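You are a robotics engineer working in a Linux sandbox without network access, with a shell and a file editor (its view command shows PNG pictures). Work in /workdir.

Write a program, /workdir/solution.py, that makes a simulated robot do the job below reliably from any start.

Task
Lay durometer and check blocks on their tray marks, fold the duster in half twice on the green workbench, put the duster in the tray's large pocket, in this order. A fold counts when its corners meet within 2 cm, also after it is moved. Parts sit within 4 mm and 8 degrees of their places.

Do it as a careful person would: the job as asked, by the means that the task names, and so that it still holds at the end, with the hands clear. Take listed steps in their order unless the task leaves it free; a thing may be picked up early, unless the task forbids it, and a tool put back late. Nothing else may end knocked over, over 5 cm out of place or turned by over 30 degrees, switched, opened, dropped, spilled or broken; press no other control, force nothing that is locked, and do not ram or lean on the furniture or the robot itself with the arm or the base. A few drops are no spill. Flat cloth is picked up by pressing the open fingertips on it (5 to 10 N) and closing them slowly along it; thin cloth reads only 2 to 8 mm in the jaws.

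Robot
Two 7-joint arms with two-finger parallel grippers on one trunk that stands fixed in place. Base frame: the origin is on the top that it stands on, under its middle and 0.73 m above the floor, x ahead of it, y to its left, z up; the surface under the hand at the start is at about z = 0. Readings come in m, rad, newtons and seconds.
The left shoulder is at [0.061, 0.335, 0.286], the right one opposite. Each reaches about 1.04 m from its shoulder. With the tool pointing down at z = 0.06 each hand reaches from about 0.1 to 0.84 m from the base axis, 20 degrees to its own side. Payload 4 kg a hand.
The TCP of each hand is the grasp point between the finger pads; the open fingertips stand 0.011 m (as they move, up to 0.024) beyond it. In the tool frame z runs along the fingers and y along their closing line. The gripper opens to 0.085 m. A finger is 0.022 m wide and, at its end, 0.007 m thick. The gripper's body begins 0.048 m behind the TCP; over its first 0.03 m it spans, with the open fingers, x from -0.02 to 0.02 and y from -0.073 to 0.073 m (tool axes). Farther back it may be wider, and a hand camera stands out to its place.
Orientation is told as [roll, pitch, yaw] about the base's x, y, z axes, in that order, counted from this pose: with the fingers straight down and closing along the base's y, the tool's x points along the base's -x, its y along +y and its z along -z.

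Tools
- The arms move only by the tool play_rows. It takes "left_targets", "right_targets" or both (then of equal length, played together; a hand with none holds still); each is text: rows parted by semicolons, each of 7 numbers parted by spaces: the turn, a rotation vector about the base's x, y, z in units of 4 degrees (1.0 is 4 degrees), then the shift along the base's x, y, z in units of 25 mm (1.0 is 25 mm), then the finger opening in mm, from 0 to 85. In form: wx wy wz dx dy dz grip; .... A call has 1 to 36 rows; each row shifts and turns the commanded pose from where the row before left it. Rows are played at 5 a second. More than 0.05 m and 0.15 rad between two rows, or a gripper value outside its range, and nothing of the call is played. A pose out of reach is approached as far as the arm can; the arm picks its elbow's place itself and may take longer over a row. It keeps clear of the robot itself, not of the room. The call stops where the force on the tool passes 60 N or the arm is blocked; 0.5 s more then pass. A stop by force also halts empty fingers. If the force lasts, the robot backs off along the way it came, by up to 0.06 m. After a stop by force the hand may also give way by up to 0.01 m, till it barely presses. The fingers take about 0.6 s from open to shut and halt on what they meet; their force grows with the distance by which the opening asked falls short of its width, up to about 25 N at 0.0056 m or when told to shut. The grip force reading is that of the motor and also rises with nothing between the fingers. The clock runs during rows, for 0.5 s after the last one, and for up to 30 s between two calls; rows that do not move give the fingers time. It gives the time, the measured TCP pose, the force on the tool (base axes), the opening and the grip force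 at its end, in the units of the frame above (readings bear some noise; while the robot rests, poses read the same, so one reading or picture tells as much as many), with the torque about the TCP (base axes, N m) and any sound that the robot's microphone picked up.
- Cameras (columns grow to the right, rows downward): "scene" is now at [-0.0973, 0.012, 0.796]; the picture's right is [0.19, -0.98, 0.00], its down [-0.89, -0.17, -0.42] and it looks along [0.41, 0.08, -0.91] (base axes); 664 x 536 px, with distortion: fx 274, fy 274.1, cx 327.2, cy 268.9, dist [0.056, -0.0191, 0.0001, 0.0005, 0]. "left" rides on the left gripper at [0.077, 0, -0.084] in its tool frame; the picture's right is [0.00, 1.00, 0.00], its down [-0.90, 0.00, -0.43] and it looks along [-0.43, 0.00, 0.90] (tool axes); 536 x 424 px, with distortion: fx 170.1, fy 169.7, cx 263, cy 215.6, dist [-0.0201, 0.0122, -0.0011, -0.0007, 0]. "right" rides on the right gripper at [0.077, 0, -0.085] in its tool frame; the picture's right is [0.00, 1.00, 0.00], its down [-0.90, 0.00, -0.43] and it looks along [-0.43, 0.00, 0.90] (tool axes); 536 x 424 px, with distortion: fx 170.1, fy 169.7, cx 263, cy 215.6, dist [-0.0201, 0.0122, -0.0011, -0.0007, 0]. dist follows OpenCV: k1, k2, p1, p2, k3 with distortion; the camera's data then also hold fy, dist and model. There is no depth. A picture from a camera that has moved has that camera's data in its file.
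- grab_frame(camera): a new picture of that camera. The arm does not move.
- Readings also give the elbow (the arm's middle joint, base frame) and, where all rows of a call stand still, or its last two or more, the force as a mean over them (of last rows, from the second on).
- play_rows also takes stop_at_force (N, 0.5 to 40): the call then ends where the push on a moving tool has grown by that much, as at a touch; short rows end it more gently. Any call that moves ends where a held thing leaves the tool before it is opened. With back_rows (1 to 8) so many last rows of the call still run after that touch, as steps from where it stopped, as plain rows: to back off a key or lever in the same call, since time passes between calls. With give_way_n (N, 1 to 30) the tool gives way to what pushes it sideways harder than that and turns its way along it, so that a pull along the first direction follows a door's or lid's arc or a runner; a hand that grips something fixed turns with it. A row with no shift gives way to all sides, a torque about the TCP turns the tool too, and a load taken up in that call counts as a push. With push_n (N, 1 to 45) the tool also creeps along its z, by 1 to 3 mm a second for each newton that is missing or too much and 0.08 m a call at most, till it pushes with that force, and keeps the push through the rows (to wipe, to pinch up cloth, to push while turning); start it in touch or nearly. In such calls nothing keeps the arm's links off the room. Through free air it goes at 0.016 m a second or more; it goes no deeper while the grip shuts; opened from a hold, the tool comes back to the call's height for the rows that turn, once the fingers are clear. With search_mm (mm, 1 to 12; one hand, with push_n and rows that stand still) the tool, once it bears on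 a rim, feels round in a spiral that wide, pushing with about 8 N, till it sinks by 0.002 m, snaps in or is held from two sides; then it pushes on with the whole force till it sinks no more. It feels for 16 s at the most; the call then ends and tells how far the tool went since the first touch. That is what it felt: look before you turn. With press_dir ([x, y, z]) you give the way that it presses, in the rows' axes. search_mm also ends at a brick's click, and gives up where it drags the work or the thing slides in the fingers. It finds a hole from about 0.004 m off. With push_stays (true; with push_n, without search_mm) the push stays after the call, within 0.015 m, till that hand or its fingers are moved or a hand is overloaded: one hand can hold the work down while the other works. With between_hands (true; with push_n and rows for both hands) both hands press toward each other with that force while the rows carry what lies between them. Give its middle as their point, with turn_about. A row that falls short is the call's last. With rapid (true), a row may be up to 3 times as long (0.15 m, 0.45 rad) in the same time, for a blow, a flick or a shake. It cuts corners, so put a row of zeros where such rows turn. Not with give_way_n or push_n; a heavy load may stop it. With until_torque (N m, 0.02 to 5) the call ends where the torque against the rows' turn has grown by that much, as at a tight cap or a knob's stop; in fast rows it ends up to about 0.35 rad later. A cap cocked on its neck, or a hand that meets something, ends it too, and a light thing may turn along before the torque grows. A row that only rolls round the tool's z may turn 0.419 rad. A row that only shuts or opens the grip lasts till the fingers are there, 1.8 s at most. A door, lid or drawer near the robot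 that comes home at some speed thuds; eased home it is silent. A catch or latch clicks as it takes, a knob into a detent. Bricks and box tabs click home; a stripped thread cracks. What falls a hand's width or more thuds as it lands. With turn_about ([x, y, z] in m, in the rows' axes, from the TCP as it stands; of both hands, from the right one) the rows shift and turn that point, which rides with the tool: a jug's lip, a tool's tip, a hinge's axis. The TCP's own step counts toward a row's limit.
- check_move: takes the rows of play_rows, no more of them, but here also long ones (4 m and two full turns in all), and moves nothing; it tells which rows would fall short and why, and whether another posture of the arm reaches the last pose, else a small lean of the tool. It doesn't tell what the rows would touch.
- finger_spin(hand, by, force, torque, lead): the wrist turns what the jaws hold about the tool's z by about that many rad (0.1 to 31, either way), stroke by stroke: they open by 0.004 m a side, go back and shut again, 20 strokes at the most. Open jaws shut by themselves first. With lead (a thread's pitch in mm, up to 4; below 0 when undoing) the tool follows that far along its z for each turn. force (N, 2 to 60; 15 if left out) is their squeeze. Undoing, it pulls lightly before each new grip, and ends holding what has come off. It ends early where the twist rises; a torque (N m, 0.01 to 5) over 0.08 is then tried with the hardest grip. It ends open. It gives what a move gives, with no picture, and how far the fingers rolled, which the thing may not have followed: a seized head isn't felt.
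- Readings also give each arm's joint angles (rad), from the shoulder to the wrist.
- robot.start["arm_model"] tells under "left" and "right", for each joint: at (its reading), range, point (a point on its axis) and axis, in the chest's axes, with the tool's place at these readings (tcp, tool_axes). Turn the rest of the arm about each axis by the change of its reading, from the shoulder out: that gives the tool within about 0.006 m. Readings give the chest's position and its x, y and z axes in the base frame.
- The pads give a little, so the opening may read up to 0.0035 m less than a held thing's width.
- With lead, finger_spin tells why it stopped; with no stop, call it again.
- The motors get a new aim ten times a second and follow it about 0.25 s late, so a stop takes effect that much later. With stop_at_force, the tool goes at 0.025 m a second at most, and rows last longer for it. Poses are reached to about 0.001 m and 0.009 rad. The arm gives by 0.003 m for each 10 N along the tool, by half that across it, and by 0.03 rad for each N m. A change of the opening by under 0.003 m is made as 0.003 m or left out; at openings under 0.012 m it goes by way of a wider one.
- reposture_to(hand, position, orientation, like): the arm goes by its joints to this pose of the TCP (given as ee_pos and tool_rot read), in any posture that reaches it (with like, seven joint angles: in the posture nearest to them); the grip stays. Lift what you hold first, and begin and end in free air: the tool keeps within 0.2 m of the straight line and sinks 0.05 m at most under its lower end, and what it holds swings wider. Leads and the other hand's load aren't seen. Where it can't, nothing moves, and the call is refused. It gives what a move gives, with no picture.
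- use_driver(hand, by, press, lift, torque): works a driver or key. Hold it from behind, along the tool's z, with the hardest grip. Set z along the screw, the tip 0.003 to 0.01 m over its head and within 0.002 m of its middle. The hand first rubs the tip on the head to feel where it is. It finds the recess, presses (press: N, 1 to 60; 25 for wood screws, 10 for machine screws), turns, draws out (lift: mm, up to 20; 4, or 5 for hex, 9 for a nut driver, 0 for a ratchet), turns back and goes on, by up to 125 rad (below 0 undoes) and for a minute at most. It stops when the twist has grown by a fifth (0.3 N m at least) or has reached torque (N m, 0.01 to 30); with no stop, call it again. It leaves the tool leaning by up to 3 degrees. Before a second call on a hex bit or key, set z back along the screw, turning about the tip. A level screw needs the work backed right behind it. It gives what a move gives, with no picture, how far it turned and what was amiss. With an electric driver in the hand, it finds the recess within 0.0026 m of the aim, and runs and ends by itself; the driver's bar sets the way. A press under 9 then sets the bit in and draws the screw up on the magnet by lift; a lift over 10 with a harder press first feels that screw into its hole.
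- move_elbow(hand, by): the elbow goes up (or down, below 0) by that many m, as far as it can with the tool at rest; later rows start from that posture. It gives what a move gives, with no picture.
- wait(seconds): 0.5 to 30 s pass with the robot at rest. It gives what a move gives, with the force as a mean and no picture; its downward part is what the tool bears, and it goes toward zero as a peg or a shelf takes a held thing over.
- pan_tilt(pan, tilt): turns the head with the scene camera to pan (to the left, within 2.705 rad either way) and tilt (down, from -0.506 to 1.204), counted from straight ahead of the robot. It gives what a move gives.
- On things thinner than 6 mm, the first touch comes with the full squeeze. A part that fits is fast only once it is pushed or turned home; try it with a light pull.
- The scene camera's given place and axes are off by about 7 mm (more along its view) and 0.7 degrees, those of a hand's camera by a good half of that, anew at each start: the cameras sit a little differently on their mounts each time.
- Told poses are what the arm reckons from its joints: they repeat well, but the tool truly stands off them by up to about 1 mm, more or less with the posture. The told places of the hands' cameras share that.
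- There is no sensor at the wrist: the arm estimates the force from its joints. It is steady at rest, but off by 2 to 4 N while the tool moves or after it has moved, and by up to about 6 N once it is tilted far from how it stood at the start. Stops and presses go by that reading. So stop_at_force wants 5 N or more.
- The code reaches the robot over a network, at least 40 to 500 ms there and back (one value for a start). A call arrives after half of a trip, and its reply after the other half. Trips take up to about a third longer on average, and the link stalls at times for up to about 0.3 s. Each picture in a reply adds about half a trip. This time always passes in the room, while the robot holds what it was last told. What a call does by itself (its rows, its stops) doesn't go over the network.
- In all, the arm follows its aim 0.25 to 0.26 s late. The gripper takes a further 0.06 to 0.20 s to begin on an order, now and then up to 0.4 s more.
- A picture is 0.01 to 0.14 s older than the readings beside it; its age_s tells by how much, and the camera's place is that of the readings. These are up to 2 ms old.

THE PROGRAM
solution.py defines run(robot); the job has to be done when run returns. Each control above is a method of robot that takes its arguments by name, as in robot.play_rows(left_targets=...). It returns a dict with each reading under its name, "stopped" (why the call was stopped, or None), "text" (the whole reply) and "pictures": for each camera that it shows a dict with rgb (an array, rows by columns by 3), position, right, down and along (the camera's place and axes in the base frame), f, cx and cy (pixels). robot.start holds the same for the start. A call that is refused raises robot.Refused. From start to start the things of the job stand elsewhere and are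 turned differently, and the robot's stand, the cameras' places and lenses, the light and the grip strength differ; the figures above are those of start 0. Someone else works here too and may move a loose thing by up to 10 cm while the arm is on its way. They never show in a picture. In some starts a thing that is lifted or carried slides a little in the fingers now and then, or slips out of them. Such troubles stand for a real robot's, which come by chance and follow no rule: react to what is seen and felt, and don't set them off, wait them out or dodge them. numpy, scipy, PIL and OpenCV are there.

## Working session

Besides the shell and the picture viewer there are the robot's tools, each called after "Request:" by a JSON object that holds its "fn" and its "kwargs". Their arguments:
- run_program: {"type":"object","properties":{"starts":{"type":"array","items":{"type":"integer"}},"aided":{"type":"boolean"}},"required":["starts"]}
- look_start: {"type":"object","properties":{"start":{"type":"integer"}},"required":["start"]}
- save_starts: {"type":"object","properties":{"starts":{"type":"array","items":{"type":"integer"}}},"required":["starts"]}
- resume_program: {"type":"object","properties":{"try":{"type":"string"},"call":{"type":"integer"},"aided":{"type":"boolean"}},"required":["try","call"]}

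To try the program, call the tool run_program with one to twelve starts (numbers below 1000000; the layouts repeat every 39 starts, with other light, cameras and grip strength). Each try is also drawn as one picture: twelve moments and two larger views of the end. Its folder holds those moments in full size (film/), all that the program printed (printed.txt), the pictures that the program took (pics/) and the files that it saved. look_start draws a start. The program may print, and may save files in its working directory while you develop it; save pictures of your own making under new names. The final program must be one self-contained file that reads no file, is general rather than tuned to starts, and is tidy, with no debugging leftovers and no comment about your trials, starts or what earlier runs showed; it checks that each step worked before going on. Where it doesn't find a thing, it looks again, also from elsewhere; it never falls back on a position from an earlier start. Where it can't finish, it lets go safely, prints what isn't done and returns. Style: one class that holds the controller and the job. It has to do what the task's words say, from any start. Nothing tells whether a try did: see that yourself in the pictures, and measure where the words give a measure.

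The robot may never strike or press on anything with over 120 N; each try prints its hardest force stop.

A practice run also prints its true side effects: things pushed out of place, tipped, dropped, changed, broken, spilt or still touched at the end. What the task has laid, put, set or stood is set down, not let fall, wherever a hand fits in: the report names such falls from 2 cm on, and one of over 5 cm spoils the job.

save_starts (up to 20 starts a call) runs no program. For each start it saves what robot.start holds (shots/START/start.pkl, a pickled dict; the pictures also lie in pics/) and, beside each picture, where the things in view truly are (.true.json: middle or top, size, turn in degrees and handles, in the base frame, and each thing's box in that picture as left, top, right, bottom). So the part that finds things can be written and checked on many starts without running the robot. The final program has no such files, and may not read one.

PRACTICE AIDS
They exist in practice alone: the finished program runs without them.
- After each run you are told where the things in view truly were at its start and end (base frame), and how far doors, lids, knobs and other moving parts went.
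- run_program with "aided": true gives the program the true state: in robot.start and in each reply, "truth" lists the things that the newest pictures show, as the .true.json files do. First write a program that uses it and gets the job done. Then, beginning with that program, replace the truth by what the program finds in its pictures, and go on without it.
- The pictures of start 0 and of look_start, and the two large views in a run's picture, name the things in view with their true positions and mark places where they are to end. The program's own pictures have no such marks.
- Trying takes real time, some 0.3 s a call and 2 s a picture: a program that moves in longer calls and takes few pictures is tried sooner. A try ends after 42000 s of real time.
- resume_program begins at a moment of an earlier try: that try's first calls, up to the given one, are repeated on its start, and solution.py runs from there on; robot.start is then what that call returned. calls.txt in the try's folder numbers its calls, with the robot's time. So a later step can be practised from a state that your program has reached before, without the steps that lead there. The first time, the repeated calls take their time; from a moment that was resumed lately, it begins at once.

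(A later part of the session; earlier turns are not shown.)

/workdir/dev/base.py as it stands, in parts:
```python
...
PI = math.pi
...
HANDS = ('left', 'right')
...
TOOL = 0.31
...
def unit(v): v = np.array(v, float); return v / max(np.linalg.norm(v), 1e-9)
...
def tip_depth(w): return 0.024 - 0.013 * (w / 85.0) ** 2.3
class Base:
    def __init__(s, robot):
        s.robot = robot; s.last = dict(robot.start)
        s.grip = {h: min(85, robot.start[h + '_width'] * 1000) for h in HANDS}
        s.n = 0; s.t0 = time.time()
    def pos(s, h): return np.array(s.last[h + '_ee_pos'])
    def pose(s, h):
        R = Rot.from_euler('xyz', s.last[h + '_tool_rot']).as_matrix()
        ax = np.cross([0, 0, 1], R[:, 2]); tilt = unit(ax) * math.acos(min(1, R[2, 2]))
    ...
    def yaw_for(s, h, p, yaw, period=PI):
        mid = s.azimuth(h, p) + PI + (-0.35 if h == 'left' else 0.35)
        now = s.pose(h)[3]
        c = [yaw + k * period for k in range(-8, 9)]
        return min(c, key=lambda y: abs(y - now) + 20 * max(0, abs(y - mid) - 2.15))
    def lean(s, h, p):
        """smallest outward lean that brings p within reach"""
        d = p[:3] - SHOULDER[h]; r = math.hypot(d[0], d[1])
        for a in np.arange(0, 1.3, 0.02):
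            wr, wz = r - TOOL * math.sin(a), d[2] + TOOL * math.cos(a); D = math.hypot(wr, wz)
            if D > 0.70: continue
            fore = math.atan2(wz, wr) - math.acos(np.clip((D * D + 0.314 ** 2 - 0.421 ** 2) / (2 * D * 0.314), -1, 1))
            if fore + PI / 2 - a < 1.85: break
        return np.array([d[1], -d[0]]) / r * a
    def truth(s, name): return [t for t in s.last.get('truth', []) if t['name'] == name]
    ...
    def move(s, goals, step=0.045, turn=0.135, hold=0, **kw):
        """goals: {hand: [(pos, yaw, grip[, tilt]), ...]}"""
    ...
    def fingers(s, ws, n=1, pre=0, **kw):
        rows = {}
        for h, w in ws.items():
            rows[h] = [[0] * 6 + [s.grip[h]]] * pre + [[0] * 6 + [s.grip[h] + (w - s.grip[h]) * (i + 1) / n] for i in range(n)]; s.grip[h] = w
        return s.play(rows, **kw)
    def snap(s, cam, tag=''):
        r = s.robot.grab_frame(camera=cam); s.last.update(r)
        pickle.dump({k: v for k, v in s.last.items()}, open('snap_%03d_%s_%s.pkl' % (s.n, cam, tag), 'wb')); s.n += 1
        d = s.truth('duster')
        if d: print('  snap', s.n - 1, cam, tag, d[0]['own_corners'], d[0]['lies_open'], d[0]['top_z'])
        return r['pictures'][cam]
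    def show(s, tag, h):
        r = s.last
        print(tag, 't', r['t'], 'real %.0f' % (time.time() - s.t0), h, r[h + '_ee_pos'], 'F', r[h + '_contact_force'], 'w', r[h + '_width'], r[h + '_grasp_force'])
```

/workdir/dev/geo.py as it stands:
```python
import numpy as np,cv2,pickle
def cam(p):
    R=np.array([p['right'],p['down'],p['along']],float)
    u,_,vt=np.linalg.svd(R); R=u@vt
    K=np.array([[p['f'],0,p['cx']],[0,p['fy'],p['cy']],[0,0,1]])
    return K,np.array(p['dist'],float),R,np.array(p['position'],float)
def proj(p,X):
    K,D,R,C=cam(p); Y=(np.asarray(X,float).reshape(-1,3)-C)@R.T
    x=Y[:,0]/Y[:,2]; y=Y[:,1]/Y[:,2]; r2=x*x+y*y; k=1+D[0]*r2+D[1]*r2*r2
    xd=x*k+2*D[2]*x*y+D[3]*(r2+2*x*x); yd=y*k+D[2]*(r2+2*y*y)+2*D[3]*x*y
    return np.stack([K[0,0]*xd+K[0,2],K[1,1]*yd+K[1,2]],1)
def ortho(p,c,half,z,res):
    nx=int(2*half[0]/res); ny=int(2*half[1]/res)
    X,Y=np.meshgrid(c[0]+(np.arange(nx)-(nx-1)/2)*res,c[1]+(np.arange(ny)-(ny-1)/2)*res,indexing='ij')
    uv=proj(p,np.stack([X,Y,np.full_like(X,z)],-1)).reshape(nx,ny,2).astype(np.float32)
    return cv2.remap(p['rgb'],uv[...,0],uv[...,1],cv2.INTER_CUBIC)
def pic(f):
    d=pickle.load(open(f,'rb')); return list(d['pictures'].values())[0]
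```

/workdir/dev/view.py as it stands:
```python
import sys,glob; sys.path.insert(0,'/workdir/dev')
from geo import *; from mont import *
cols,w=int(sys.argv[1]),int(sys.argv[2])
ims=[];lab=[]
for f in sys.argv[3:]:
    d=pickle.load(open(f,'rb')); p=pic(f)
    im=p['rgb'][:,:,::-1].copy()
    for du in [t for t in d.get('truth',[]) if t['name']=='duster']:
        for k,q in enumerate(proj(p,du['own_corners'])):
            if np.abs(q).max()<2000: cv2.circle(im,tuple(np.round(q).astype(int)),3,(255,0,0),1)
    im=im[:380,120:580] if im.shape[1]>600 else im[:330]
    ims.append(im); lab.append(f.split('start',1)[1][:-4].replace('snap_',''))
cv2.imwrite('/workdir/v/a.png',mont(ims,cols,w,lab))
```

View /workdir/v/a.png

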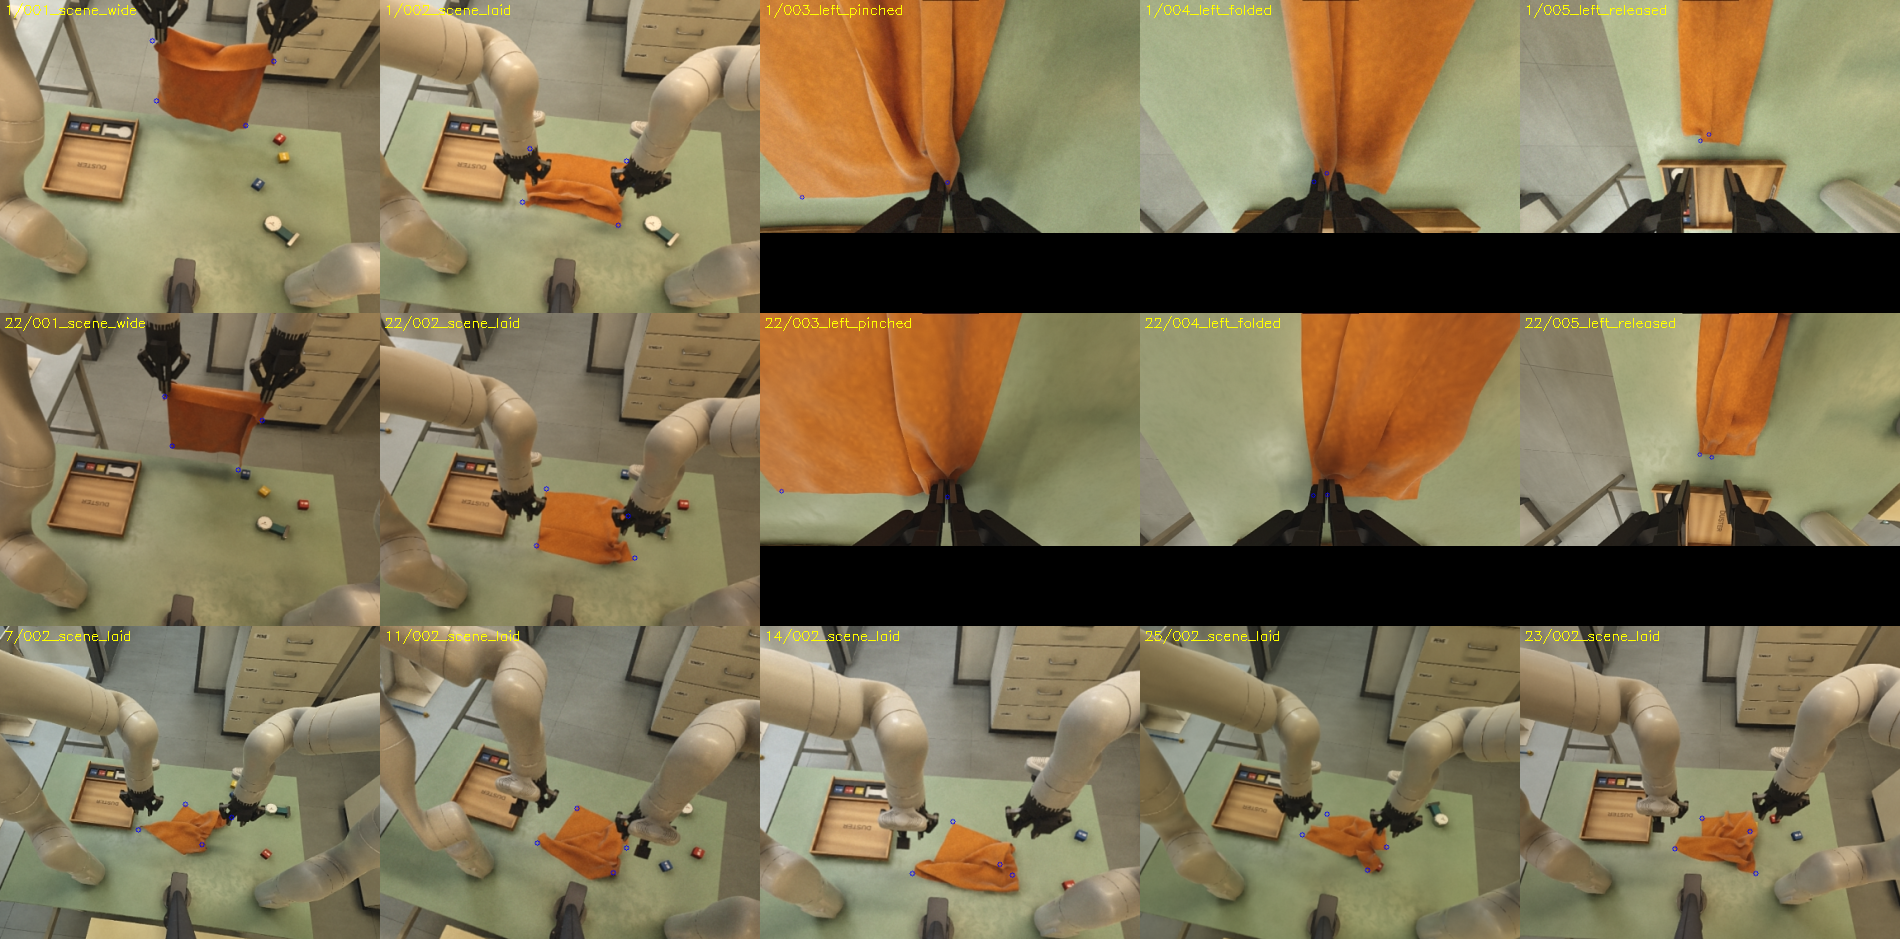

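```bash
cd /workdir; cat runs/006_start1/calls.txt | tr '\n' ';'; python3 - <<'EOF'
s=open('dev/base.py').read()
s=s.replace("""        for a in np.arange(0, 1.3, 0.02):
            wr, wz""","""        for a in np.arange(0, -0.9, -0.02):
            if math.hypot(r - TOOL * math.sin(a), d[2] + TOOL * math.cos(a)) > 0.262: break
        if a < 0: return np.array([d[1], -d[0]]) / r * a
        for a in np.arange(0, 1.3, 0.02):
            wr, wz""")
s=s.replace("class Base:","""_LOG = open('log.txt', 'w')
say = print
def print(*a): say(*a, file=_LOG, flush=True)
class Base:""")
open('dev/base.py','w').write(s)
EOF
cat > dev/cl.py <<'EOF'
def ang(u): return math.atan2(u[1], u[0])
def P(p, z): return np.array([p[0], p[1], z])
def tcp_for(b, h, p, w, gap):
    """TCP that puts the fingertips at p, gap above the bench"""
    t = b.lean(h, P(p, 0.025)); z = Rot.from_rotvec([t[0], t[1], 0]).apply([0, 0, -1])
    a = np.linalg.norm(t)
    return P(p, gap + 0.011 * math.sin(a)) - z * tip_depth(w), t
def pinch(b, spec, w=45, above=0.06, push=None, n=5, gap=-0.0005):
    """spec: {hand: (p, closing angle)}"""
    g = {}
    for h, (p, an) in spec.items():
        y = b.yaw_for(h, p, an - PI / 2); q, t = tcp_for(b, h, p, w, 0.006)
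        g[h] = [(P(q, above), y, w, t), (q, y, w, t)]
    b.move(g, step=[0.045, 0.03])
    if push: b.fingers({h: 0 for h in spec}, n, pre=2, push_n=push)
    else:
        g = {}
        for h, (p, an) in spec.items():
            g[h] = [(tcp_for(b, h, p, ww, gap)[0], None, ww, tcp_for(b, h, p, ww, gap)[1]) for ww in [w, w] + list(np.linspace(w, 0, n + 1)[1:])]
        b.move(g)
    for h in spec: b.show('  pinch', h)
def corners(b, tag='', cam='scene'):
    b.snap(cam, tag); d = b.truth('duster')
    if not d: b.snap('left', tag); d = b.truth('duster')
    if not d: b.snap('right', tag); d = b.truth('duster')
    return np.array(d[0]['own_corners']), np.array(d[0]['centre'])
def held(b, h): return b.last[h + '_width'] > 0.0007
def release(b, hs, w=35, up=0.08, d=(0, 0)):
    b.move({h: [(None, None, w), (None, None, w), (None, None, w), (b.pos(h) + [d[0], d[1], up], None, w)] for h in hs}, step=0.03)
def arc(b, ends, u, R, extra=0.02, z1=0.035):
    g = {h: [(P(np.array(e) + u * (R * math.sin(t) + extra * t / 1.57), z1 + (R - z1 + 0.015) * math.cos(t)), None, None) for t in np.linspace(0.13, PI / 2, 12)] for h, e in ends.items()}
    b.move(g, step=0.049)
def sides(C): return [float(np.linalg.norm(C[i] - C[i - 1]).round(3)) for i in range(4)]
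EOF
cat > dev/e4.py <<'EOF'
def run(robot):
    b = Base(robot)
    C, m = corners(b, 'begin')
    idx = {'left': 1, 'right': 0}; s = {'left': -1, 'right': 1}
    spec = {h: (C[idx[h]][:2] + 0.012 * np.array([-1, s[h]]), ang([-1, s[h]])) for h in HANDS}
    pinch(b, spec, 40)
    corners(b, 'pinched', 'left'); b.snap('right', 'pinched')
    X = 0.55; yw = 0
    b.move({'left': ([X, yw + 0.14, 0.38], None, None), 'right': ([X, yw - 0.14, 0.38], None, None)}, step=0.04, hold=2)
    for h in HANDS: b.show('up', h)
    corners(b, 'up'); b.snap('left', 'up')
    arc(b, {'left': (X, yw + 0.14), 'right': (X, yw - 0.14)}, np.array([-1, 0]), 0.315, extra=0.01)
    corners(b, 'down', 'left')
    release(b, HANDS, up=0.15)
    C, m = corners(b, 'laid'); b.snap('left', 'laid'); print(sides(C))
EOF
cat dev/base.py dev/cl.py dev/e4.py > solution.py
```

```text
1 4.8 s play_rows;2 8.2 s play_rows;3 11.7 s play_rows;4 18.7 s play_rows;5 19.4 s play_rows;6 22.8 s play_rows;7 22.9 s grab_frame;8 24.5 s play_rows;9 26.3 s play_rows;10 26.4 s grab_frame;11 29.7 s play_rows;12 31.9 s play_rows;13 31.9 s grab_frame;14 35.4 s play_rows;15 42.8 s play_rows;16 42.8 s grab_frame;17 45.9 s play_rows;18 45.9 s grab_frame;19 48.3 s play_rows;20 48.4 s grab_frame;21 48.5 s grab_frame;
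```

Request:
{"fn": "resume_program", "kwargs": {"try": "006_start1", "call": 12, "aided": true}}

```text
start 1: the program ran to its end; ended at 48 s after 13 calls; force stops 0; side effects: none; picture: runs/007_start1/film.png
truly, at the start (base frame, m): dial durometer middle [0.224, -0.268, 0.012], turned -125.0 degrees; check block middle [0.483, -0.281, 0.01], turned 13.0 degrees; check block middle [0.556, -0.268, 0.01], turned -35.0 degrees; check block middle [0.372, -0.202, 0.01], turned 148.0 degrees; duster middle [0.405, -0.043, 0.018], its own corners [[0.502, -0.046, 0.021], [0.406, 0.041, 0.001], [0.3, 0.073, 0.001], [0.411, -0.181, 0.001]], 36% lying open; green workbench top [0.27, 0.083, 0.0], turned 90.0 degrees; tray's large pocket top [0.367, 0.345, 0.008], turned 90.0 degrees; wooden kit tray middle [0.41, 0.345, 0.015], turned 90.0 degrees
truly, at the end (base frame, m): dial durometer middle [0.224, -0.268, 0.012], turned -125.0 degrees; check block middle [0.483, -0.281, 0.01], turned 13.0 degrees; check block middle [0.556, -0.268, 0.01], turned -35.0 degrees; check block middle [0.372, -0.202, 0.01], turned 148.0 degrees; duster middle [0.286, -0.001, 0.002], its own corners [[0.223, -0.159, 0.011], [0.244, 0.154, 0.003], [0.428, 0.165, 0.001], [0.431, -0.167, 0.001]], 74% lying open; green workbench top [0.27, 0.083, 0.0], turned 90.0 degrees; tray's large pocket top [0.367, 0.345, 0.008], turned 90.0 degrees; wooden kit tray middle [0.41, 0.345, 0.015], turned 90.0 degrees; stapler arm middle [-0.19, -0.229, 0.051], turned to -0.0 degrees (shut 0.0, open 9.0)
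truly, parts that move: stapler arm turns from 0 (shut) to 9 (open) degrees: -0 at the start, -0 to -0 on the way, -0 at the end
```

```bash
cd /workdir/runs; cat 007_start1/log.txt; python3 ../dev/view.py 4 470 007_start1/snap_00[1-7]*
```

```text
  snap 0 scene begin [[0.454, -0.166, 0.001], [0.459, 0.161, 0.001], [0.256, 0.149, 0.001], [0.218, -0.152, 0.005]] 0.61 0.041
  pinch t 37.7 real 25 left [0.4476, 0.1472, 0.0252] F [-3.0, -6.5, 3.3] w 0.0015 28.3
  pinch t 37.7 real 25 right [0.442, -0.1525, 0.0252] F [-1.0, 3.1, 1.6] w 0.0015 25.0
  snap 1 left pinched [[0.443, -0.152, 0.001], [0.447, 0.147, 0.001], [0.256, 0.149, 0.001], [0.218, -0.153, 0.006]] 0.63 0.039
  snap 2 right pinched [[0.443, -0.152, 0.001], [0.447, 0.147, 0.001], [0.256, 0.149, 0.001], [0.218, -0.153, 0.006]] 0.63 0.039
up t 40.9 real 45 left [0.5489, 0.1424, 0.3787] F [-4.3, -2.1, -2.1] w 0.0015 28.5
up t 40.9 real 45 right [0.5499, -0.1418, 0.3791] F [-0.6, -0.7, -1.4] w 0.0015 24.9
  snap 3 scene up [[0.551, -0.141, 0.355], [0.549, 0.143, 0.354], [0.494, 0.163, 0.061], [0.496, -0.165, 0.063]] 0.18 0.364
  snap 4 left up [[0.551, -0.141, 0.355], [0.549, 0.143, 0.354], [0.5, 0.163, 0.06], [0.507, -0.166, 0.062]] 0.17 0.364
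  snap 5 left down [[0.224, -0.14, 0.011], [0.224, 0.141, 0.01], [0.428, 0.165, 0.001], [0.431, -0.167, 0.001]] 0.74 0.023
  snap 6 scene laid [[0.223, -0.159, 0.011], [0.244, 0.154, 0.003], [0.428, 0.165, 0.001], [0.431, -0.167, 0.001]] 0.74 0.024
  snap 7 left laid [[0.223, -0.159, 0.011], [0.244, 0.154, 0.003], [0.428, 0.165, 0.001], [0.431, -0.167, 0.001]] 0.74 0.024
[0.208, 0.314, 0.184, 0.332]
```

View /workdir/v/a.png

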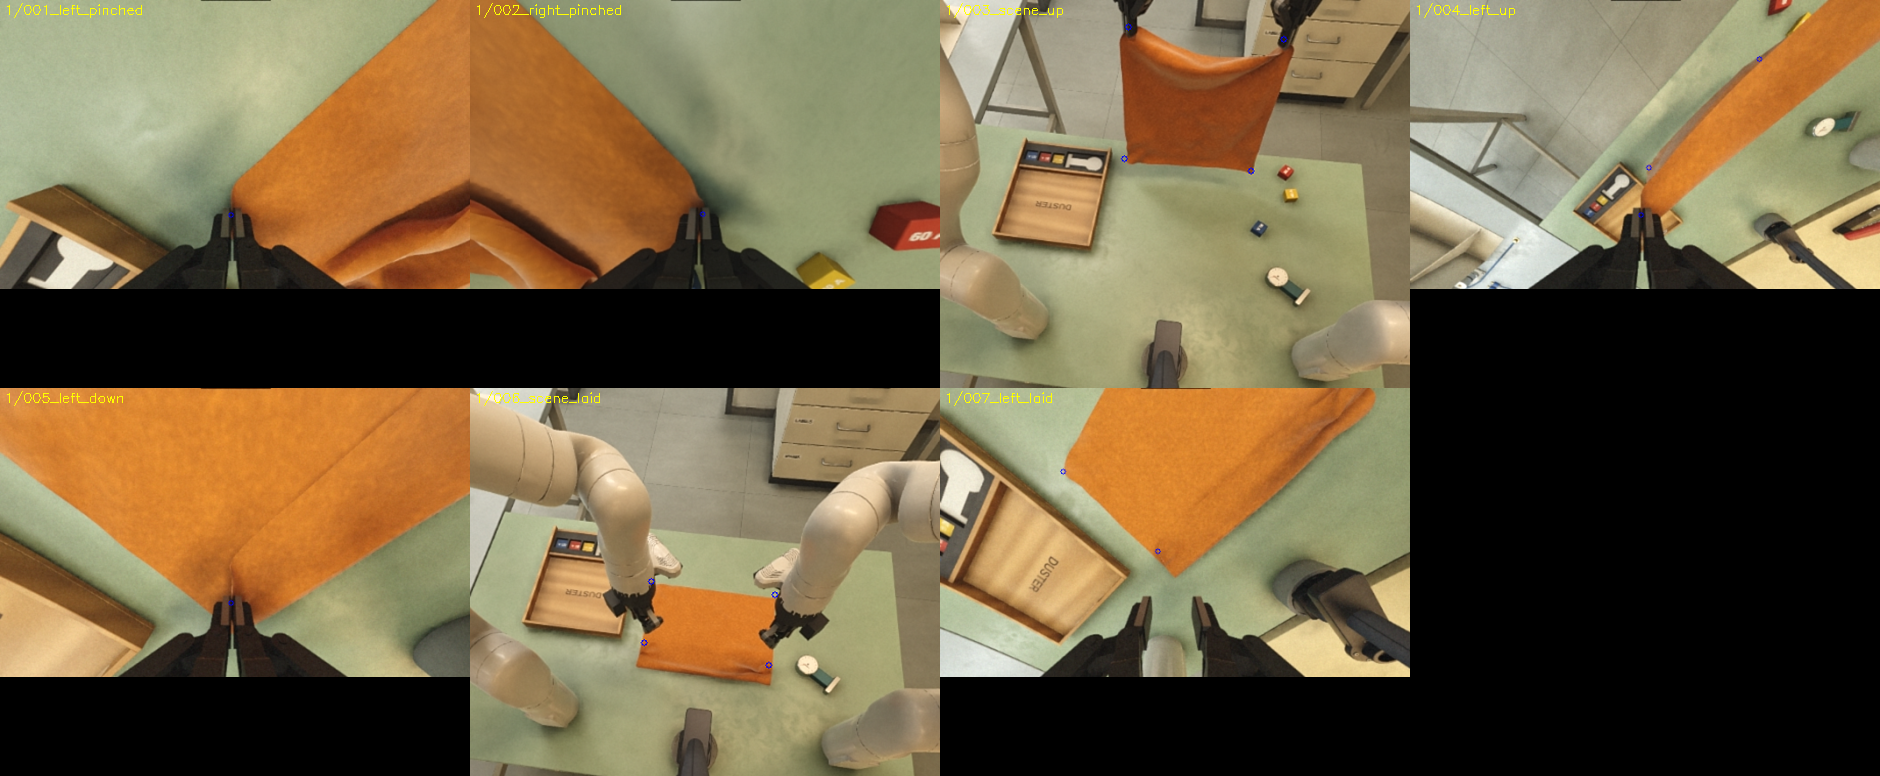

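```bash
cd /workdir; cat > dev/e5.py <<'EOF'
def run(robot):
    b = Base(robot)
    C, m = corners(b, 'begin')
    idx = {'left': 1, 'right': 0}; s = {'left': -1, 'right': 1}
    spec = {h: (C[idx[h]][:2] + 0.012 * np.array([-1, s[h]]), ang([-1, s[h]])) for h in HANDS}
    pinch(b, spec, 40)
    X = 0.15; yw = 0.01; hw = 0.157
    def both(*pts, **kw): b.move({h: [([x, yw - s[h] * hw, z], None, None) for x, z in pts] for h in HANDS}, **kw)
    both((0.42, 0.1), (0.25, 0.39), (X, 0.39), step=0.035, hold=2)
    for h in HANDS: b.show('up', h)
    corners(b, 'up')
    both((X + 0.03, 0.34), (X + 0.09, 0.32), (X + 0.39, 0.04), (X + 0.42, 0.03), step=0.035)
    corners(b, 'down')
    release(b, HANDS, up=0.2)
    C, m = corners(b, 'laid', 'left'); print(sides(C))
    h = 'right'
    for k, (d, ins, w) in enumerate([(0.05, 0.015, 40), (0.065, 0.015, 40), (0.08, 0.015, 40), (0.095, 0.015, 40), (0.11, 0.022, 50), (0.125, 0.03, 40)]):
        u = unit((C[3] - C[0])[:2]); v = unit((C[1] - C[0])[:2])
        p = C[0][:2] + d * u + ins * v
        pinch(b, {h: (p, ang(v))}, w, above=0.045)
        q = b.pos(h)
        b.move({h: (q + [0, -0.005, 0.03], None, None)}); b.show('edge %s %s %s' % (d, ins, w), h)
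        corners(b, 'edge', 'right')
        b.move({h: [(q + [0, -ins, 0.004], None, None), (None, None, w), (None, None, w), (None, None, w), (q + [0, -ins, 0.02], None, w)]})
        C, m = corners(b, 'after', 'right')
EOF
cat dev/base.py dev/cl.py dev/e5.py > solution.py
```

```text
(no output)
```

Request:
{"fn": "resume_program", "kwargs": {"try": "006_start1", "call": 12, "aided": true}}

```text
start 1: the program ran to its end; ended at 103 s after 45 calls; force stops 0; side effects: none; picture: runs/008_start1/film.png
truly, at the start (base frame, m): dial durometer middle [0.224, -0.268, 0.012], turned -125.0 degrees; check block middle [0.483, -0.281, 0.01], turned 13.0 degrees; check block middle [0.556, -0.268, 0.01], turned -35.0 degrees; check block middle [0.372, -0.202, 0.01], turned 148.0 degrees; duster middle [0.405, -0.043, 0.018], its own corners [[0.502, -0.046, 0.021], [0.406, 0.041, 0.001], [0.3, 0.073, 0.001], [0.411, -0.181, 0.001]], 36% lying open; green workbench top [0.27, 0.083, 0.0], turned 90.0 degrees; tray's large pocket top [0.367, 0.345, 0.008], turned 90.0 degrees; wooden kit tray middle [0.41, 0.345, 0.015], turned 90.0 degrees
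truly, at the end (base frame, m): dial durometer middle [0.224, -0.268, 0.012], turned -125.0 degrees; check block middle [0.484, -0.288, 0.01], turned 14.0 degrees; check block middle [0.556, -0.268, 0.01], turned -35.0 degrees; check block middle [0.376, -0.207, 0.01], turned 131.0 degrees; duster middle [0.455, -0.129, 0.005], its own corners [[0.574, -0.253, 0.026], [0.612, -0.013, 0.001], [0.319, 0.038, 0.001], [0.321, -0.179, 0.001]], 66% lying open; green workbench top [0.27, 0.083, 0.0], turned 90.0 degrees; tray's large pocket top [0.367, 0.345, 0.008], turned 90.0 degrees; wooden kit tray middle [0.41, 0.345, 0.015], turned 90.0 degrees
```

```bash
cd /workdir/runs; cat 008_start1/log.txt; python3 ../dev/view.py 4 470 008_start1/snap_00[1-3]* 008_start1/*edge*
```

```text
  snap 0 scene begin [[0.454, -0.166, 0.001], [0.459, 0.161, 0.001], [0.256, 0.149, 0.001], [0.218, -0.152, 0.005]] 0.61 0.041
  pinch t 37.8 real 57 left [0.448, 0.148, 0.0253] F [-2.2, -5.8, 4.0] w 0.0015 24.0
  pinch t 37.8 real 57 right [0.442, -0.1524, 0.0252] F [0.9, 2.7, 1.7] w 0.0015 24.7
up t 42.0 real 112 left [0.1489, 0.1662, 0.3888] F [-2.0, -8.2, -3.9] w 0.0015 24.1
up t 42.0 real 112 right [0.1504, -0.1463, 0.3893] F [2.5, 4.7, -0.4] w 0.0015 24.8
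  snap 1 scene up [[0.152, -0.145, 0.365], [0.149, 0.167, 0.364], [0.153, 0.16, 0.064], [0.143, -0.166, 0.072]] 0.11 0.376
  snap 2 scene down [[0.571, -0.144, 0.007], [0.569, 0.167, 0.006], [0.262, 0.164, 0.001], [0.263, -0.165, 0.001]] 0.96 0.018
  snap 3 left laid [[0.563, -0.157, 0.001], [0.588, 0.16, 0.001], [0.265, 0.165, 0.001], [0.261, -0.165, 0.001]] 0.96 0.015
[0.302, 0.318, 0.323, 0.33]
  pinch t 55.5 real 219 right [0.5148, -0.143, 0.0257] F [2.0, -0.1, 0.6] w 0.0019 29.5
edge 0.05 0.015 40 t 56.2 real 227 right [0.5136, -0.1489, 0.0537] F [2.0, -0.4, -1.0] w 0.0019 29.2
  snap 4 right edge [[0.56, -0.177, 0.03], [0.596, 0.137, 0.001], [0.275, 0.154, 0.001], [0.274, -0.178, 0.001]] 0.91 0.049
  snap 5 right after [[0.565, -0.179, 0.001], [0.598, 0.133, 0.001], [0.276, 0.149, 0.001], [0.279, -0.183, 0.001]] 0.92 0.022
  pinch t 67.2 real 318 right [0.5012, -0.1637, 0.025] F [0.0, -0.1, 3.4] w 0.0019 11.2
edge 0.065 0.015 40 t 68.0 real 326 right [0.5013, -0.1696, 0.0536] F [1.3, 0.9, -2.9] w 0.0019 11.5
  snap 6 right edge [[0.563, -0.201, 0.012], [0.607, 0.109, 0.001], [0.288, 0.133, 0.001], [0.289, -0.191, 0.001]] 0.88 0.045
  snap 7 right after [[0.582, -0.211, 0.001], [0.608, 0.103, 0.001], [0.291, 0.131, 0.001], [0.288, -0.194, 0.001]] 0.91 0.021
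  pinch t 74.2 real 368 right [0.5042, -0.1909, 0.025] F [1.5, -0.4, 0.7] w 0.0019 25.4
edge 0.08 0.015 40 t 75.0 real 378 right [0.5042, -0.1964, 0.0546] F [-0.1, 0.3, -1.0] w 0.0019 25.2
  snap 8 right edge [[0.565, -0.229, 0.02], [0.617, 0.084, 0.001], [0.297, 0.12, 0.001], [0.309, -0.207, 0.004]] 0.87 0.053
  snap 9 right after [[0.579, -0.235, 0.001], [0.617, 0.083, 0.001], [0.298, 0.119, 0.001], [0.309, -0.207, 0.004]] 0.89 0.026
  pinch t 81.4 real 429 right [0.4874, -0.2096, 0.0252] F [1.0, 0.2, 1.8] w 0.0025 29.9
edge 0.095 0.015 40 t 82.2 real 438 right [0.4866, -0.2149, 0.0538] F [1.4, -0.2, -4.5] w 0.0025 29.4
  snap 10 right edge [[0.577, -0.252, 0.001], [0.621, 0.06, 0.0], [0.303, 0.099, 0.001], [0.314, -0.205, 0.006]] 0.83 0.047
  snap 11 right after [[0.584, -0.254, 0.001], [0.621, 0.059, 0.0], [0.303, 0.094, 0.001], [0.314, -0.203, 0.006]] 0.86 0.028
  pinch t 93.2 real 557 right [0.4791, -0.2115, 0.0256] F [1.0, 0.6, 3.1] w 0.0028 8.9
edge 0.11 0.022 50 t 94.0 real 569 right [0.478, -0.217, 0.0538] F [-0.5, 0.0, -3.5] w 0.0028 8.1
  snap 12 right edge [[0.575, -0.251, 0.024], [0.618, 0.029, 0.001], [0.303, 0.068, 0.001], [0.311, -0.185, 0.002]] 0.73 0.052
  snap 13 right after [[0.574, -0.264, 0.026], [0.617, 0.021, 0.001], [0.301, 0.06, 0.001], [0.312, -0.18, 0.003]] 0.74 0.028
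  pinch t 100.0 real 630 right [0.4605, -0.197, 0.0259] F [0.4, -0.7, 3.9] w 0.0019 29.8
edge 0.125 0.03 40 t 100.8 real 642 right [0.4586, -0.202, 0.0538] F [1.5, -1.1, -2.7] w 0.0019 29.6
  snap 14 right edge [[0.574, -0.258, 0.022], [0.614, 0.004, 0.001], [0.304, 0.051, 0.001], [0.313, -0.18, 0.001]] 0.68 0.043
  snap 15 right after [[0.574, -0.253, 0.026], [0.612, -0.013, 0.001], [0.319, 0.038, 0.001], [0.321, -0.179, 0.001]] 0.66 0.03
```

View /workdir/v/a.png

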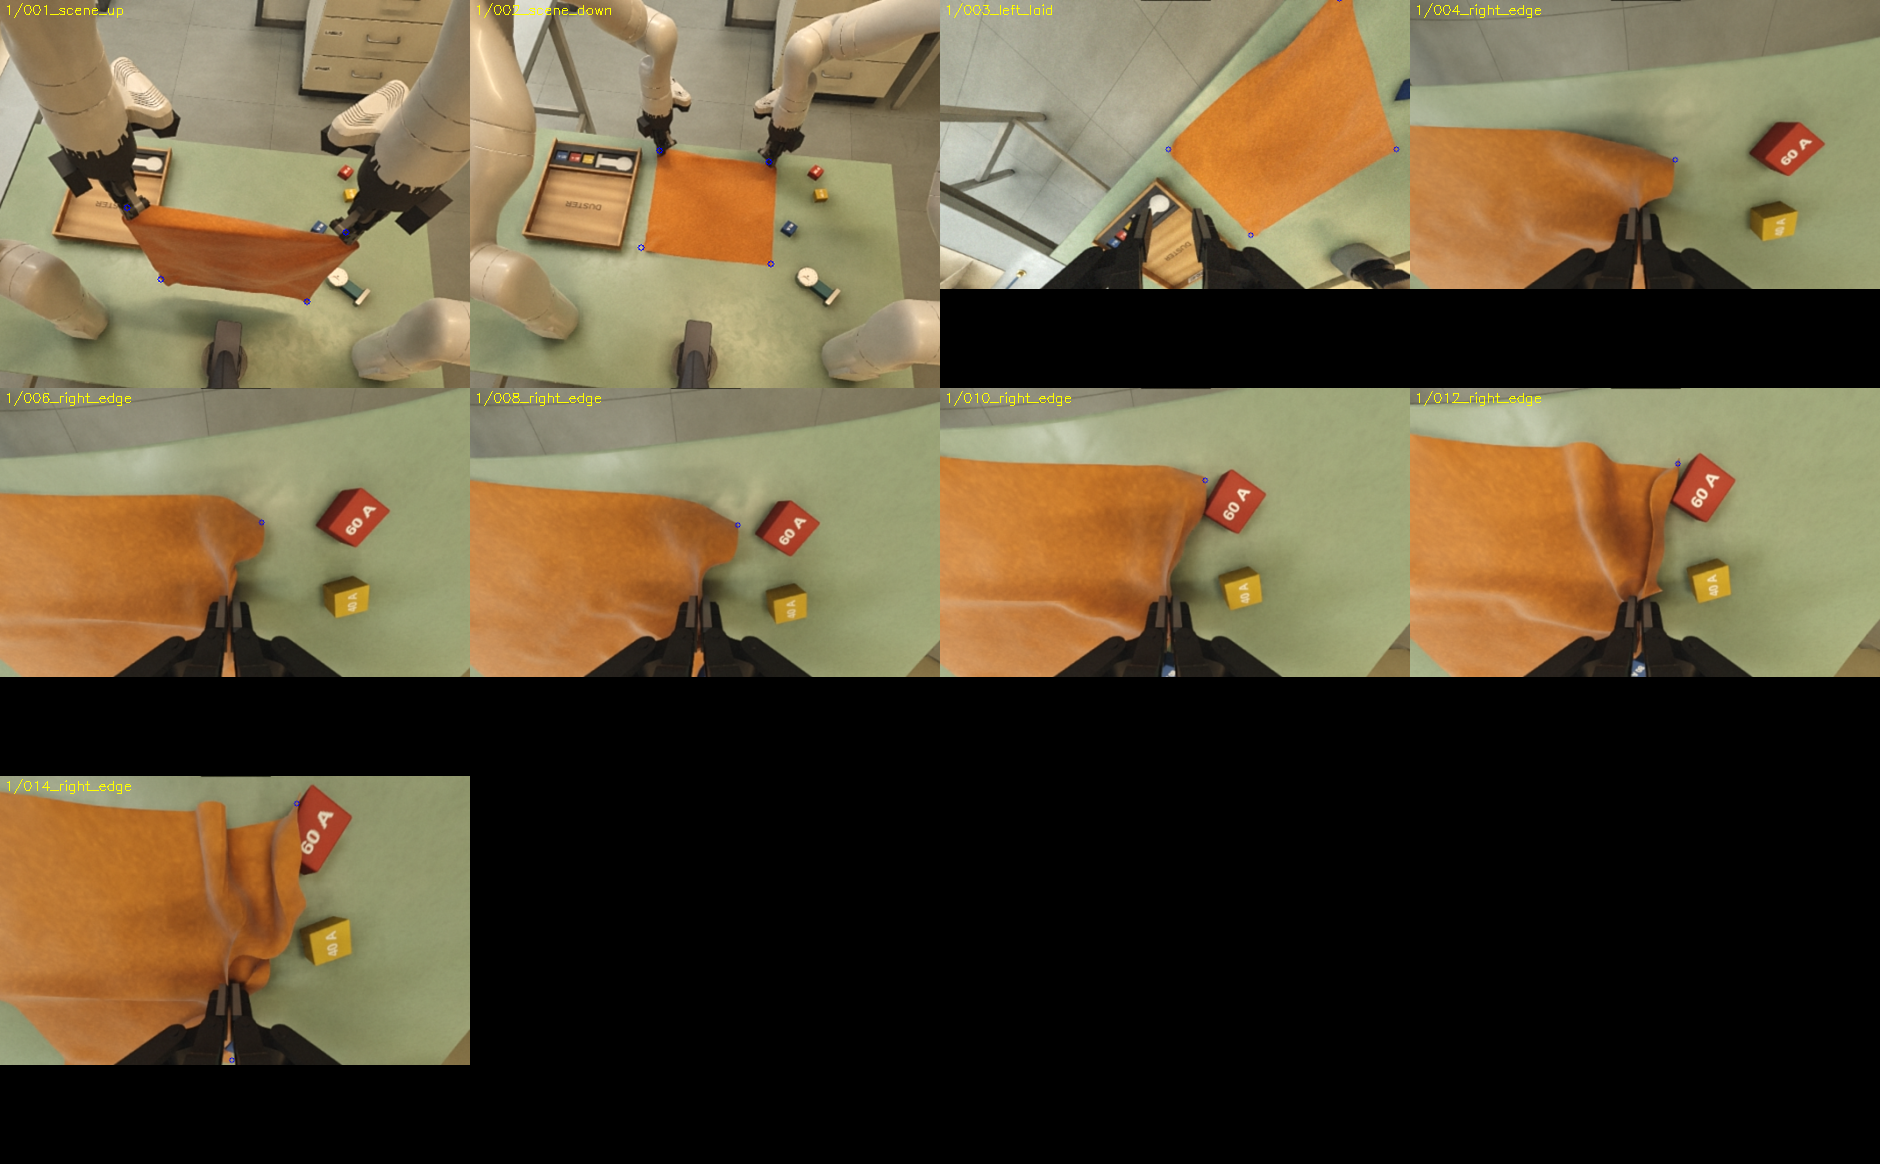

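```bash
cd /workdir; cat runs/008_start1/calls.txt | tr '\n' ';' | cut -c1-1000
```

```text
1 4.8 s play_rows;2 8.2 s play_rows;3 11.7 s play_rows;4 18.7 s play_rows;5 19.4 s play_rows;6 22.8 s play_rows;7 22.9 s grab_frame;8 24.5 s play_rows;9 26.3 s play_rows;10 26.4 s grab_frame;11 29.7 s play_rows;12 31.9 s play_rows;13 31.9 s grab_frame;14 34.2 s play_rows;15 37.8 s play_rows;16 42.0 s play_rows;17 42.0 s grab_frame;18 46.0 s play_rows;19 46.1 s grab_frame;20 49.7 s play_rows;21 49.8 s grab_frame;22 52.0 s play_rows;23 55.5 s play_rows;24 56.2 s play_rows;25 56.3 s grab_frame;26 58.3 s play_rows;27 58.4 s grab_frame;28 59.4 s play_rows;29 67.2 s play_rows;30 68.0 s play_rows;31 68.1 s grab_frame;32 70.1 s play_rows;33 70.1 s grab_frame;34 71.2 s play_rows;35 74.2 s play_rows;36 75.0 s play_rows;37 75.1 s grab_frame;38 77.1 s play_rows;39 77.1 s grab_frame;40 78.1 s play_rows;41 81.4 s play_rows;42 82.2 s play_rows;43 82.2 s grab_frame;44 84.7 s play_rows;45 84.7 s grab_frame;46 85.7 s play_rows;47 93.2 s play_rows;48 94.0 s play_rows;49 94.1 s grab_frame;50 96.1 s play_r
```

```bash
cd /workdir; cat >> dev/cl.py <<'EOF'
def foldpath(a, c, h, z0=0.027, z1=0.034, n=12):
    """TCP points from a to c over a low arch"""
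    out = []
    for t in np.linspace(0, 1, n + 1)[1:]:
        out.append(P(np.array(a)[:2] + (np.array(c)[:2] - np.array(a)[:2]) * t, z0 + (z1 - z0) * t + h * math.sin(PI * t) ** 0.8))
    return out
EOF
cat > dev/e6.py <<'EOF'
def run(robot):
    b = Base(robot); b.grip = {h: 0 for h in HANDS}
    C, m = corners(b, 'begin')
    s = {'left': -1, 'right': 1}
    goal = {'left': C[2][:2] + [0.008, -0.009], 'right': C[3][:2] + [0.008, 0.009]}
    b.move({h: [(p, None, None) for p in foldpath(b.pos(h), goal[h], 0.11)] for h in HANDS})
    corners(b, 'over', 'left'); b.snap('right', 'over')
    b.move({h: [(None, None, 30), (b.pos(h) + [0, 0, 0.02], None, 30), (b.pos(h) + [0, 0, 0.12], None, 30)] for h in HANDS}, step=0.03)
    C, m = corners(b, 'fold1', 'left'); b.snap('right', 'fold1')
    print('gaps', (C[1] - C[2]).round(3), (C[0] - C[3]).round(3))
    b.move({'left': ([0.4, 0.42, 0.25], None, None), 'right': ([0.34, -0.15, 0.1], PI, 40)})
    b.snap('scene', 'fold1')
    xm = (C[0][0] + C[3][0]) / 2 + 0.08
    p = np.array([xm, min(C[0][1], C[3][1]) + 0.017])
    pinch(b, {'right': (p, PI / 2)}, 40, n=2, gap=0.001)
    corners(b, 'pinch2', 'right')
    g = np.array([xm, (C[1][1] + C[2][1]) / 2 - 0.01])
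    b.move({'right': [(q, None, None) for q in foldpath(b.pos('right'), g, 0.11, z1=0.038)]})
    corners(b, 'over2', 'right'); b.snap('scene', 'over2')
    b.move({'right': [(None, None, 35), (b.pos('right') + [0, 0, 0.02], None, 35), (b.pos('right') + [0, -0.05, 0.15], None, 35)]}, step=0.03)
    C, m = corners(b, 'fold2', 'right')
    b.move({'right': ([0.4, -0.2, 0.25], None, None), 'left': ([xm, 0.15, 0.1], PI, 50)})
    p = np.array([xm, C[:, 1].max() - 0.02])
    pinch(b, {'left': (p, PI / 2)}, 50, n=2, gap=0.003)
    corners(b, 'pinch3', 'left')
    b.move({'left': [([xm, p[1] - 0.03, 0.1], None, None), ([xm, p[1], 0.24], None, None), ([0.367, 0.235, 0.235], None, None)]}, step=0.03, hold=2)
    corners(b, 'carry')
    b.move({'left': [([0.367, 0.25, 0.19], None, None), ([0.367, 0.29, 0.175], None, None), ([0.367, 0.41, 0.055], None, None), ([0.367, 0.425, 0.042], None, None)]}, step=0.03)
    corners(b, 'in', 'left')
    b.move({'left': [(None, None, 35), (b.pos('left') + [0, 0, 0.02], None, 35), (b.pos('left') + [0, -0.05, 0.15], None, 35)]}, step=0.03)
    corners(b, 'end', 'left')
EOF
cat dev/base.py dev/cl.py dev/e6.py > solution.py
```

```text
(no output)
```

Request:
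{"fn": "resume_program", "kwargs": {"try": "008_start1", "call": 18, "aided": true}}

```text
start 1: the program ran to its end; ended at 83 s after 27 calls; force stops 0; side effects: none; picture: runs/009_start1/film.png
truly, at the start (base frame, m): dial durometer middle [0.224, -0.268, 0.012], turned -125.0 degrees; check block middle [0.483, -0.281, 0.01], turned 13.0 degrees; check block middle [0.556, -0.268, 0.01], turned -35.0 degrees; check block middle [0.372, -0.202, 0.01], turned 148.0 degrees; duster middle [0.405, -0.043, 0.018], its own corners [[0.502, -0.046, 0.021], [0.406, 0.041, 0.001], [0.3, 0.073, 0.001], [0.411, -0.181, 0.001]], 36% lying open; green workbench top [0.27, 0.083, 0.0], turned 90.0 degrees; tray's large pocket top [0.367, 0.345, 0.008], turned 90.0 degrees; wooden kit tray middle [0.41, 0.345, 0.015], turned 90.0 degrees
truly, at the end (base frame, m): dial durometer middle [0.224, -0.268, 0.012], turned -125.0 degrees; check block middle [0.483, -0.281, 0.01], turned 13.0 degrees; check block middle [0.556, -0.268, 0.01], turned -35.0 degrees; check block middle [0.372, -0.202, 0.01], turned 148.0 degrees; duster middle [0.345, 0.3, 0.014], its own corners [[0.311, 0.424, 0.034], [0.309, 0.216, 0.001], [0.286, 0.208, 0.001], [0.381, 0.288, 0.014]], 35% lying open; green workbench top [0.27, 0.083, 0.0], turned 90.0 degrees; tray's large pocket top [0.367, 0.345, 0.008], turned 90.0 degrees; wooden kit tray middle [0.41, 0.345, 0.015], turned 90.0 degrees
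```

```bash
cd /workdir/runs; cat 009_start1/log.txt; python3 ../dev/view.py 4 470 009_start1/snap_00[1-46-9]* 009_start1/snap_01*
```

```text
  snap 0 scene begin [[0.571, -0.144, 0.007], [0.569, 0.167, 0.006], [0.262, 0.164, 0.001], [0.263, -0.165, 0.001]] 0.96 0.018
  snap 1 left over [[0.274, -0.156, 0.009], [0.271, 0.157, 0.01], [0.265, 0.164, 0.001], [0.249, -0.158, 0.001]] 0.46 0.021
  snap 2 right over [[0.274, -0.156, 0.009], [0.271, 0.156, 0.01], [0.265, 0.164, 0.001], [0.249, -0.158, 0.001]] 0.46 0.021
  snap 3 left fold1 [[0.278, -0.172, 0.005], [0.28, 0.15, 0.004], [0.264, 0.158, 0.001], [0.248, -0.165, 0.001]] 0.45 0.016
  snap 4 right fold1 [[0.278, -0.172, 0.005], [0.28, 0.15, 0.004], [0.264, 0.158, 0.001], [0.248, -0.165, 0.001]] 0.45 0.016
gaps [ 0.016 -0.008  0.003] [ 0.03  -0.007  0.004]
  snap 5 scene fold1 [[0.278, -0.172, 0.005], [0.28, 0.15, 0.004], [0.264, 0.158, 0.001], [0.248, -0.165, 0.001]] 0.45 0.016
  pinch t 62.8 real 194 right [0.3437, -0.155, 0.0263] F [3.1, -0.2, 2.4] w 0.0025 3.1
  snap 6 right pinch2 [[0.281, -0.18, 0.003], [0.282, 0.144, 0.004], [0.266, 0.153, 0.001], [0.264, -0.175, 0.001]] 0.44 0.021
  snap 7 right over2 [[0.291, 0.121, 0.023], [0.285, 0.153, 0.002], [0.265, 0.156, 0.001], [0.362, -0.013, 0.019]] 0.23 0.039
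  snap 8 scene over2 [[0.291, 0.121, 0.024], [0.285, 0.153, 0.002], [0.265, 0.156, 0.001], [0.362, -0.013, 0.019]] 0.23 0.039
  snap 9 right fold2 [[0.29, 0.121, 0.024], [0.285, 0.153, 0.002], [0.265, 0.156, 0.001], [0.362, -0.013, 0.019]] 0.23 0.039
  pinch t 74.3 real 318 left [0.3429, 0.136, 0.0273] F [-2.8, -2.5, -2.1] w 0.0019 30.0
  snap 10 left pinch3 [[0.282, 0.121, 0.022], [0.284, 0.156, 0.002], [0.264, 0.159, 0.001], [0.359, 0.012, 0.022]] 0.22 0.037
  snap 11 scene carry [[0.302, 0.239, 0.215], [0.3, 0.181, 0.001], [0.276, 0.182, 0.001], [0.393, 0.173, 0.089]] 0.17 0.241
  snap 12 left in [[0.304, 0.424, 0.039], [0.309, 0.216, 0.001], [0.286, 0.208, 0.001], [0.381, 0.289, 0.016]] 0.33 0.049
  snap 13 left end [[0.311, 0.424, 0.034], [0.309, 0.216, 0.001], [0.286, 0.208, 0.001], [0.381, 0.288, 0.014]] 0.35 0.037
```

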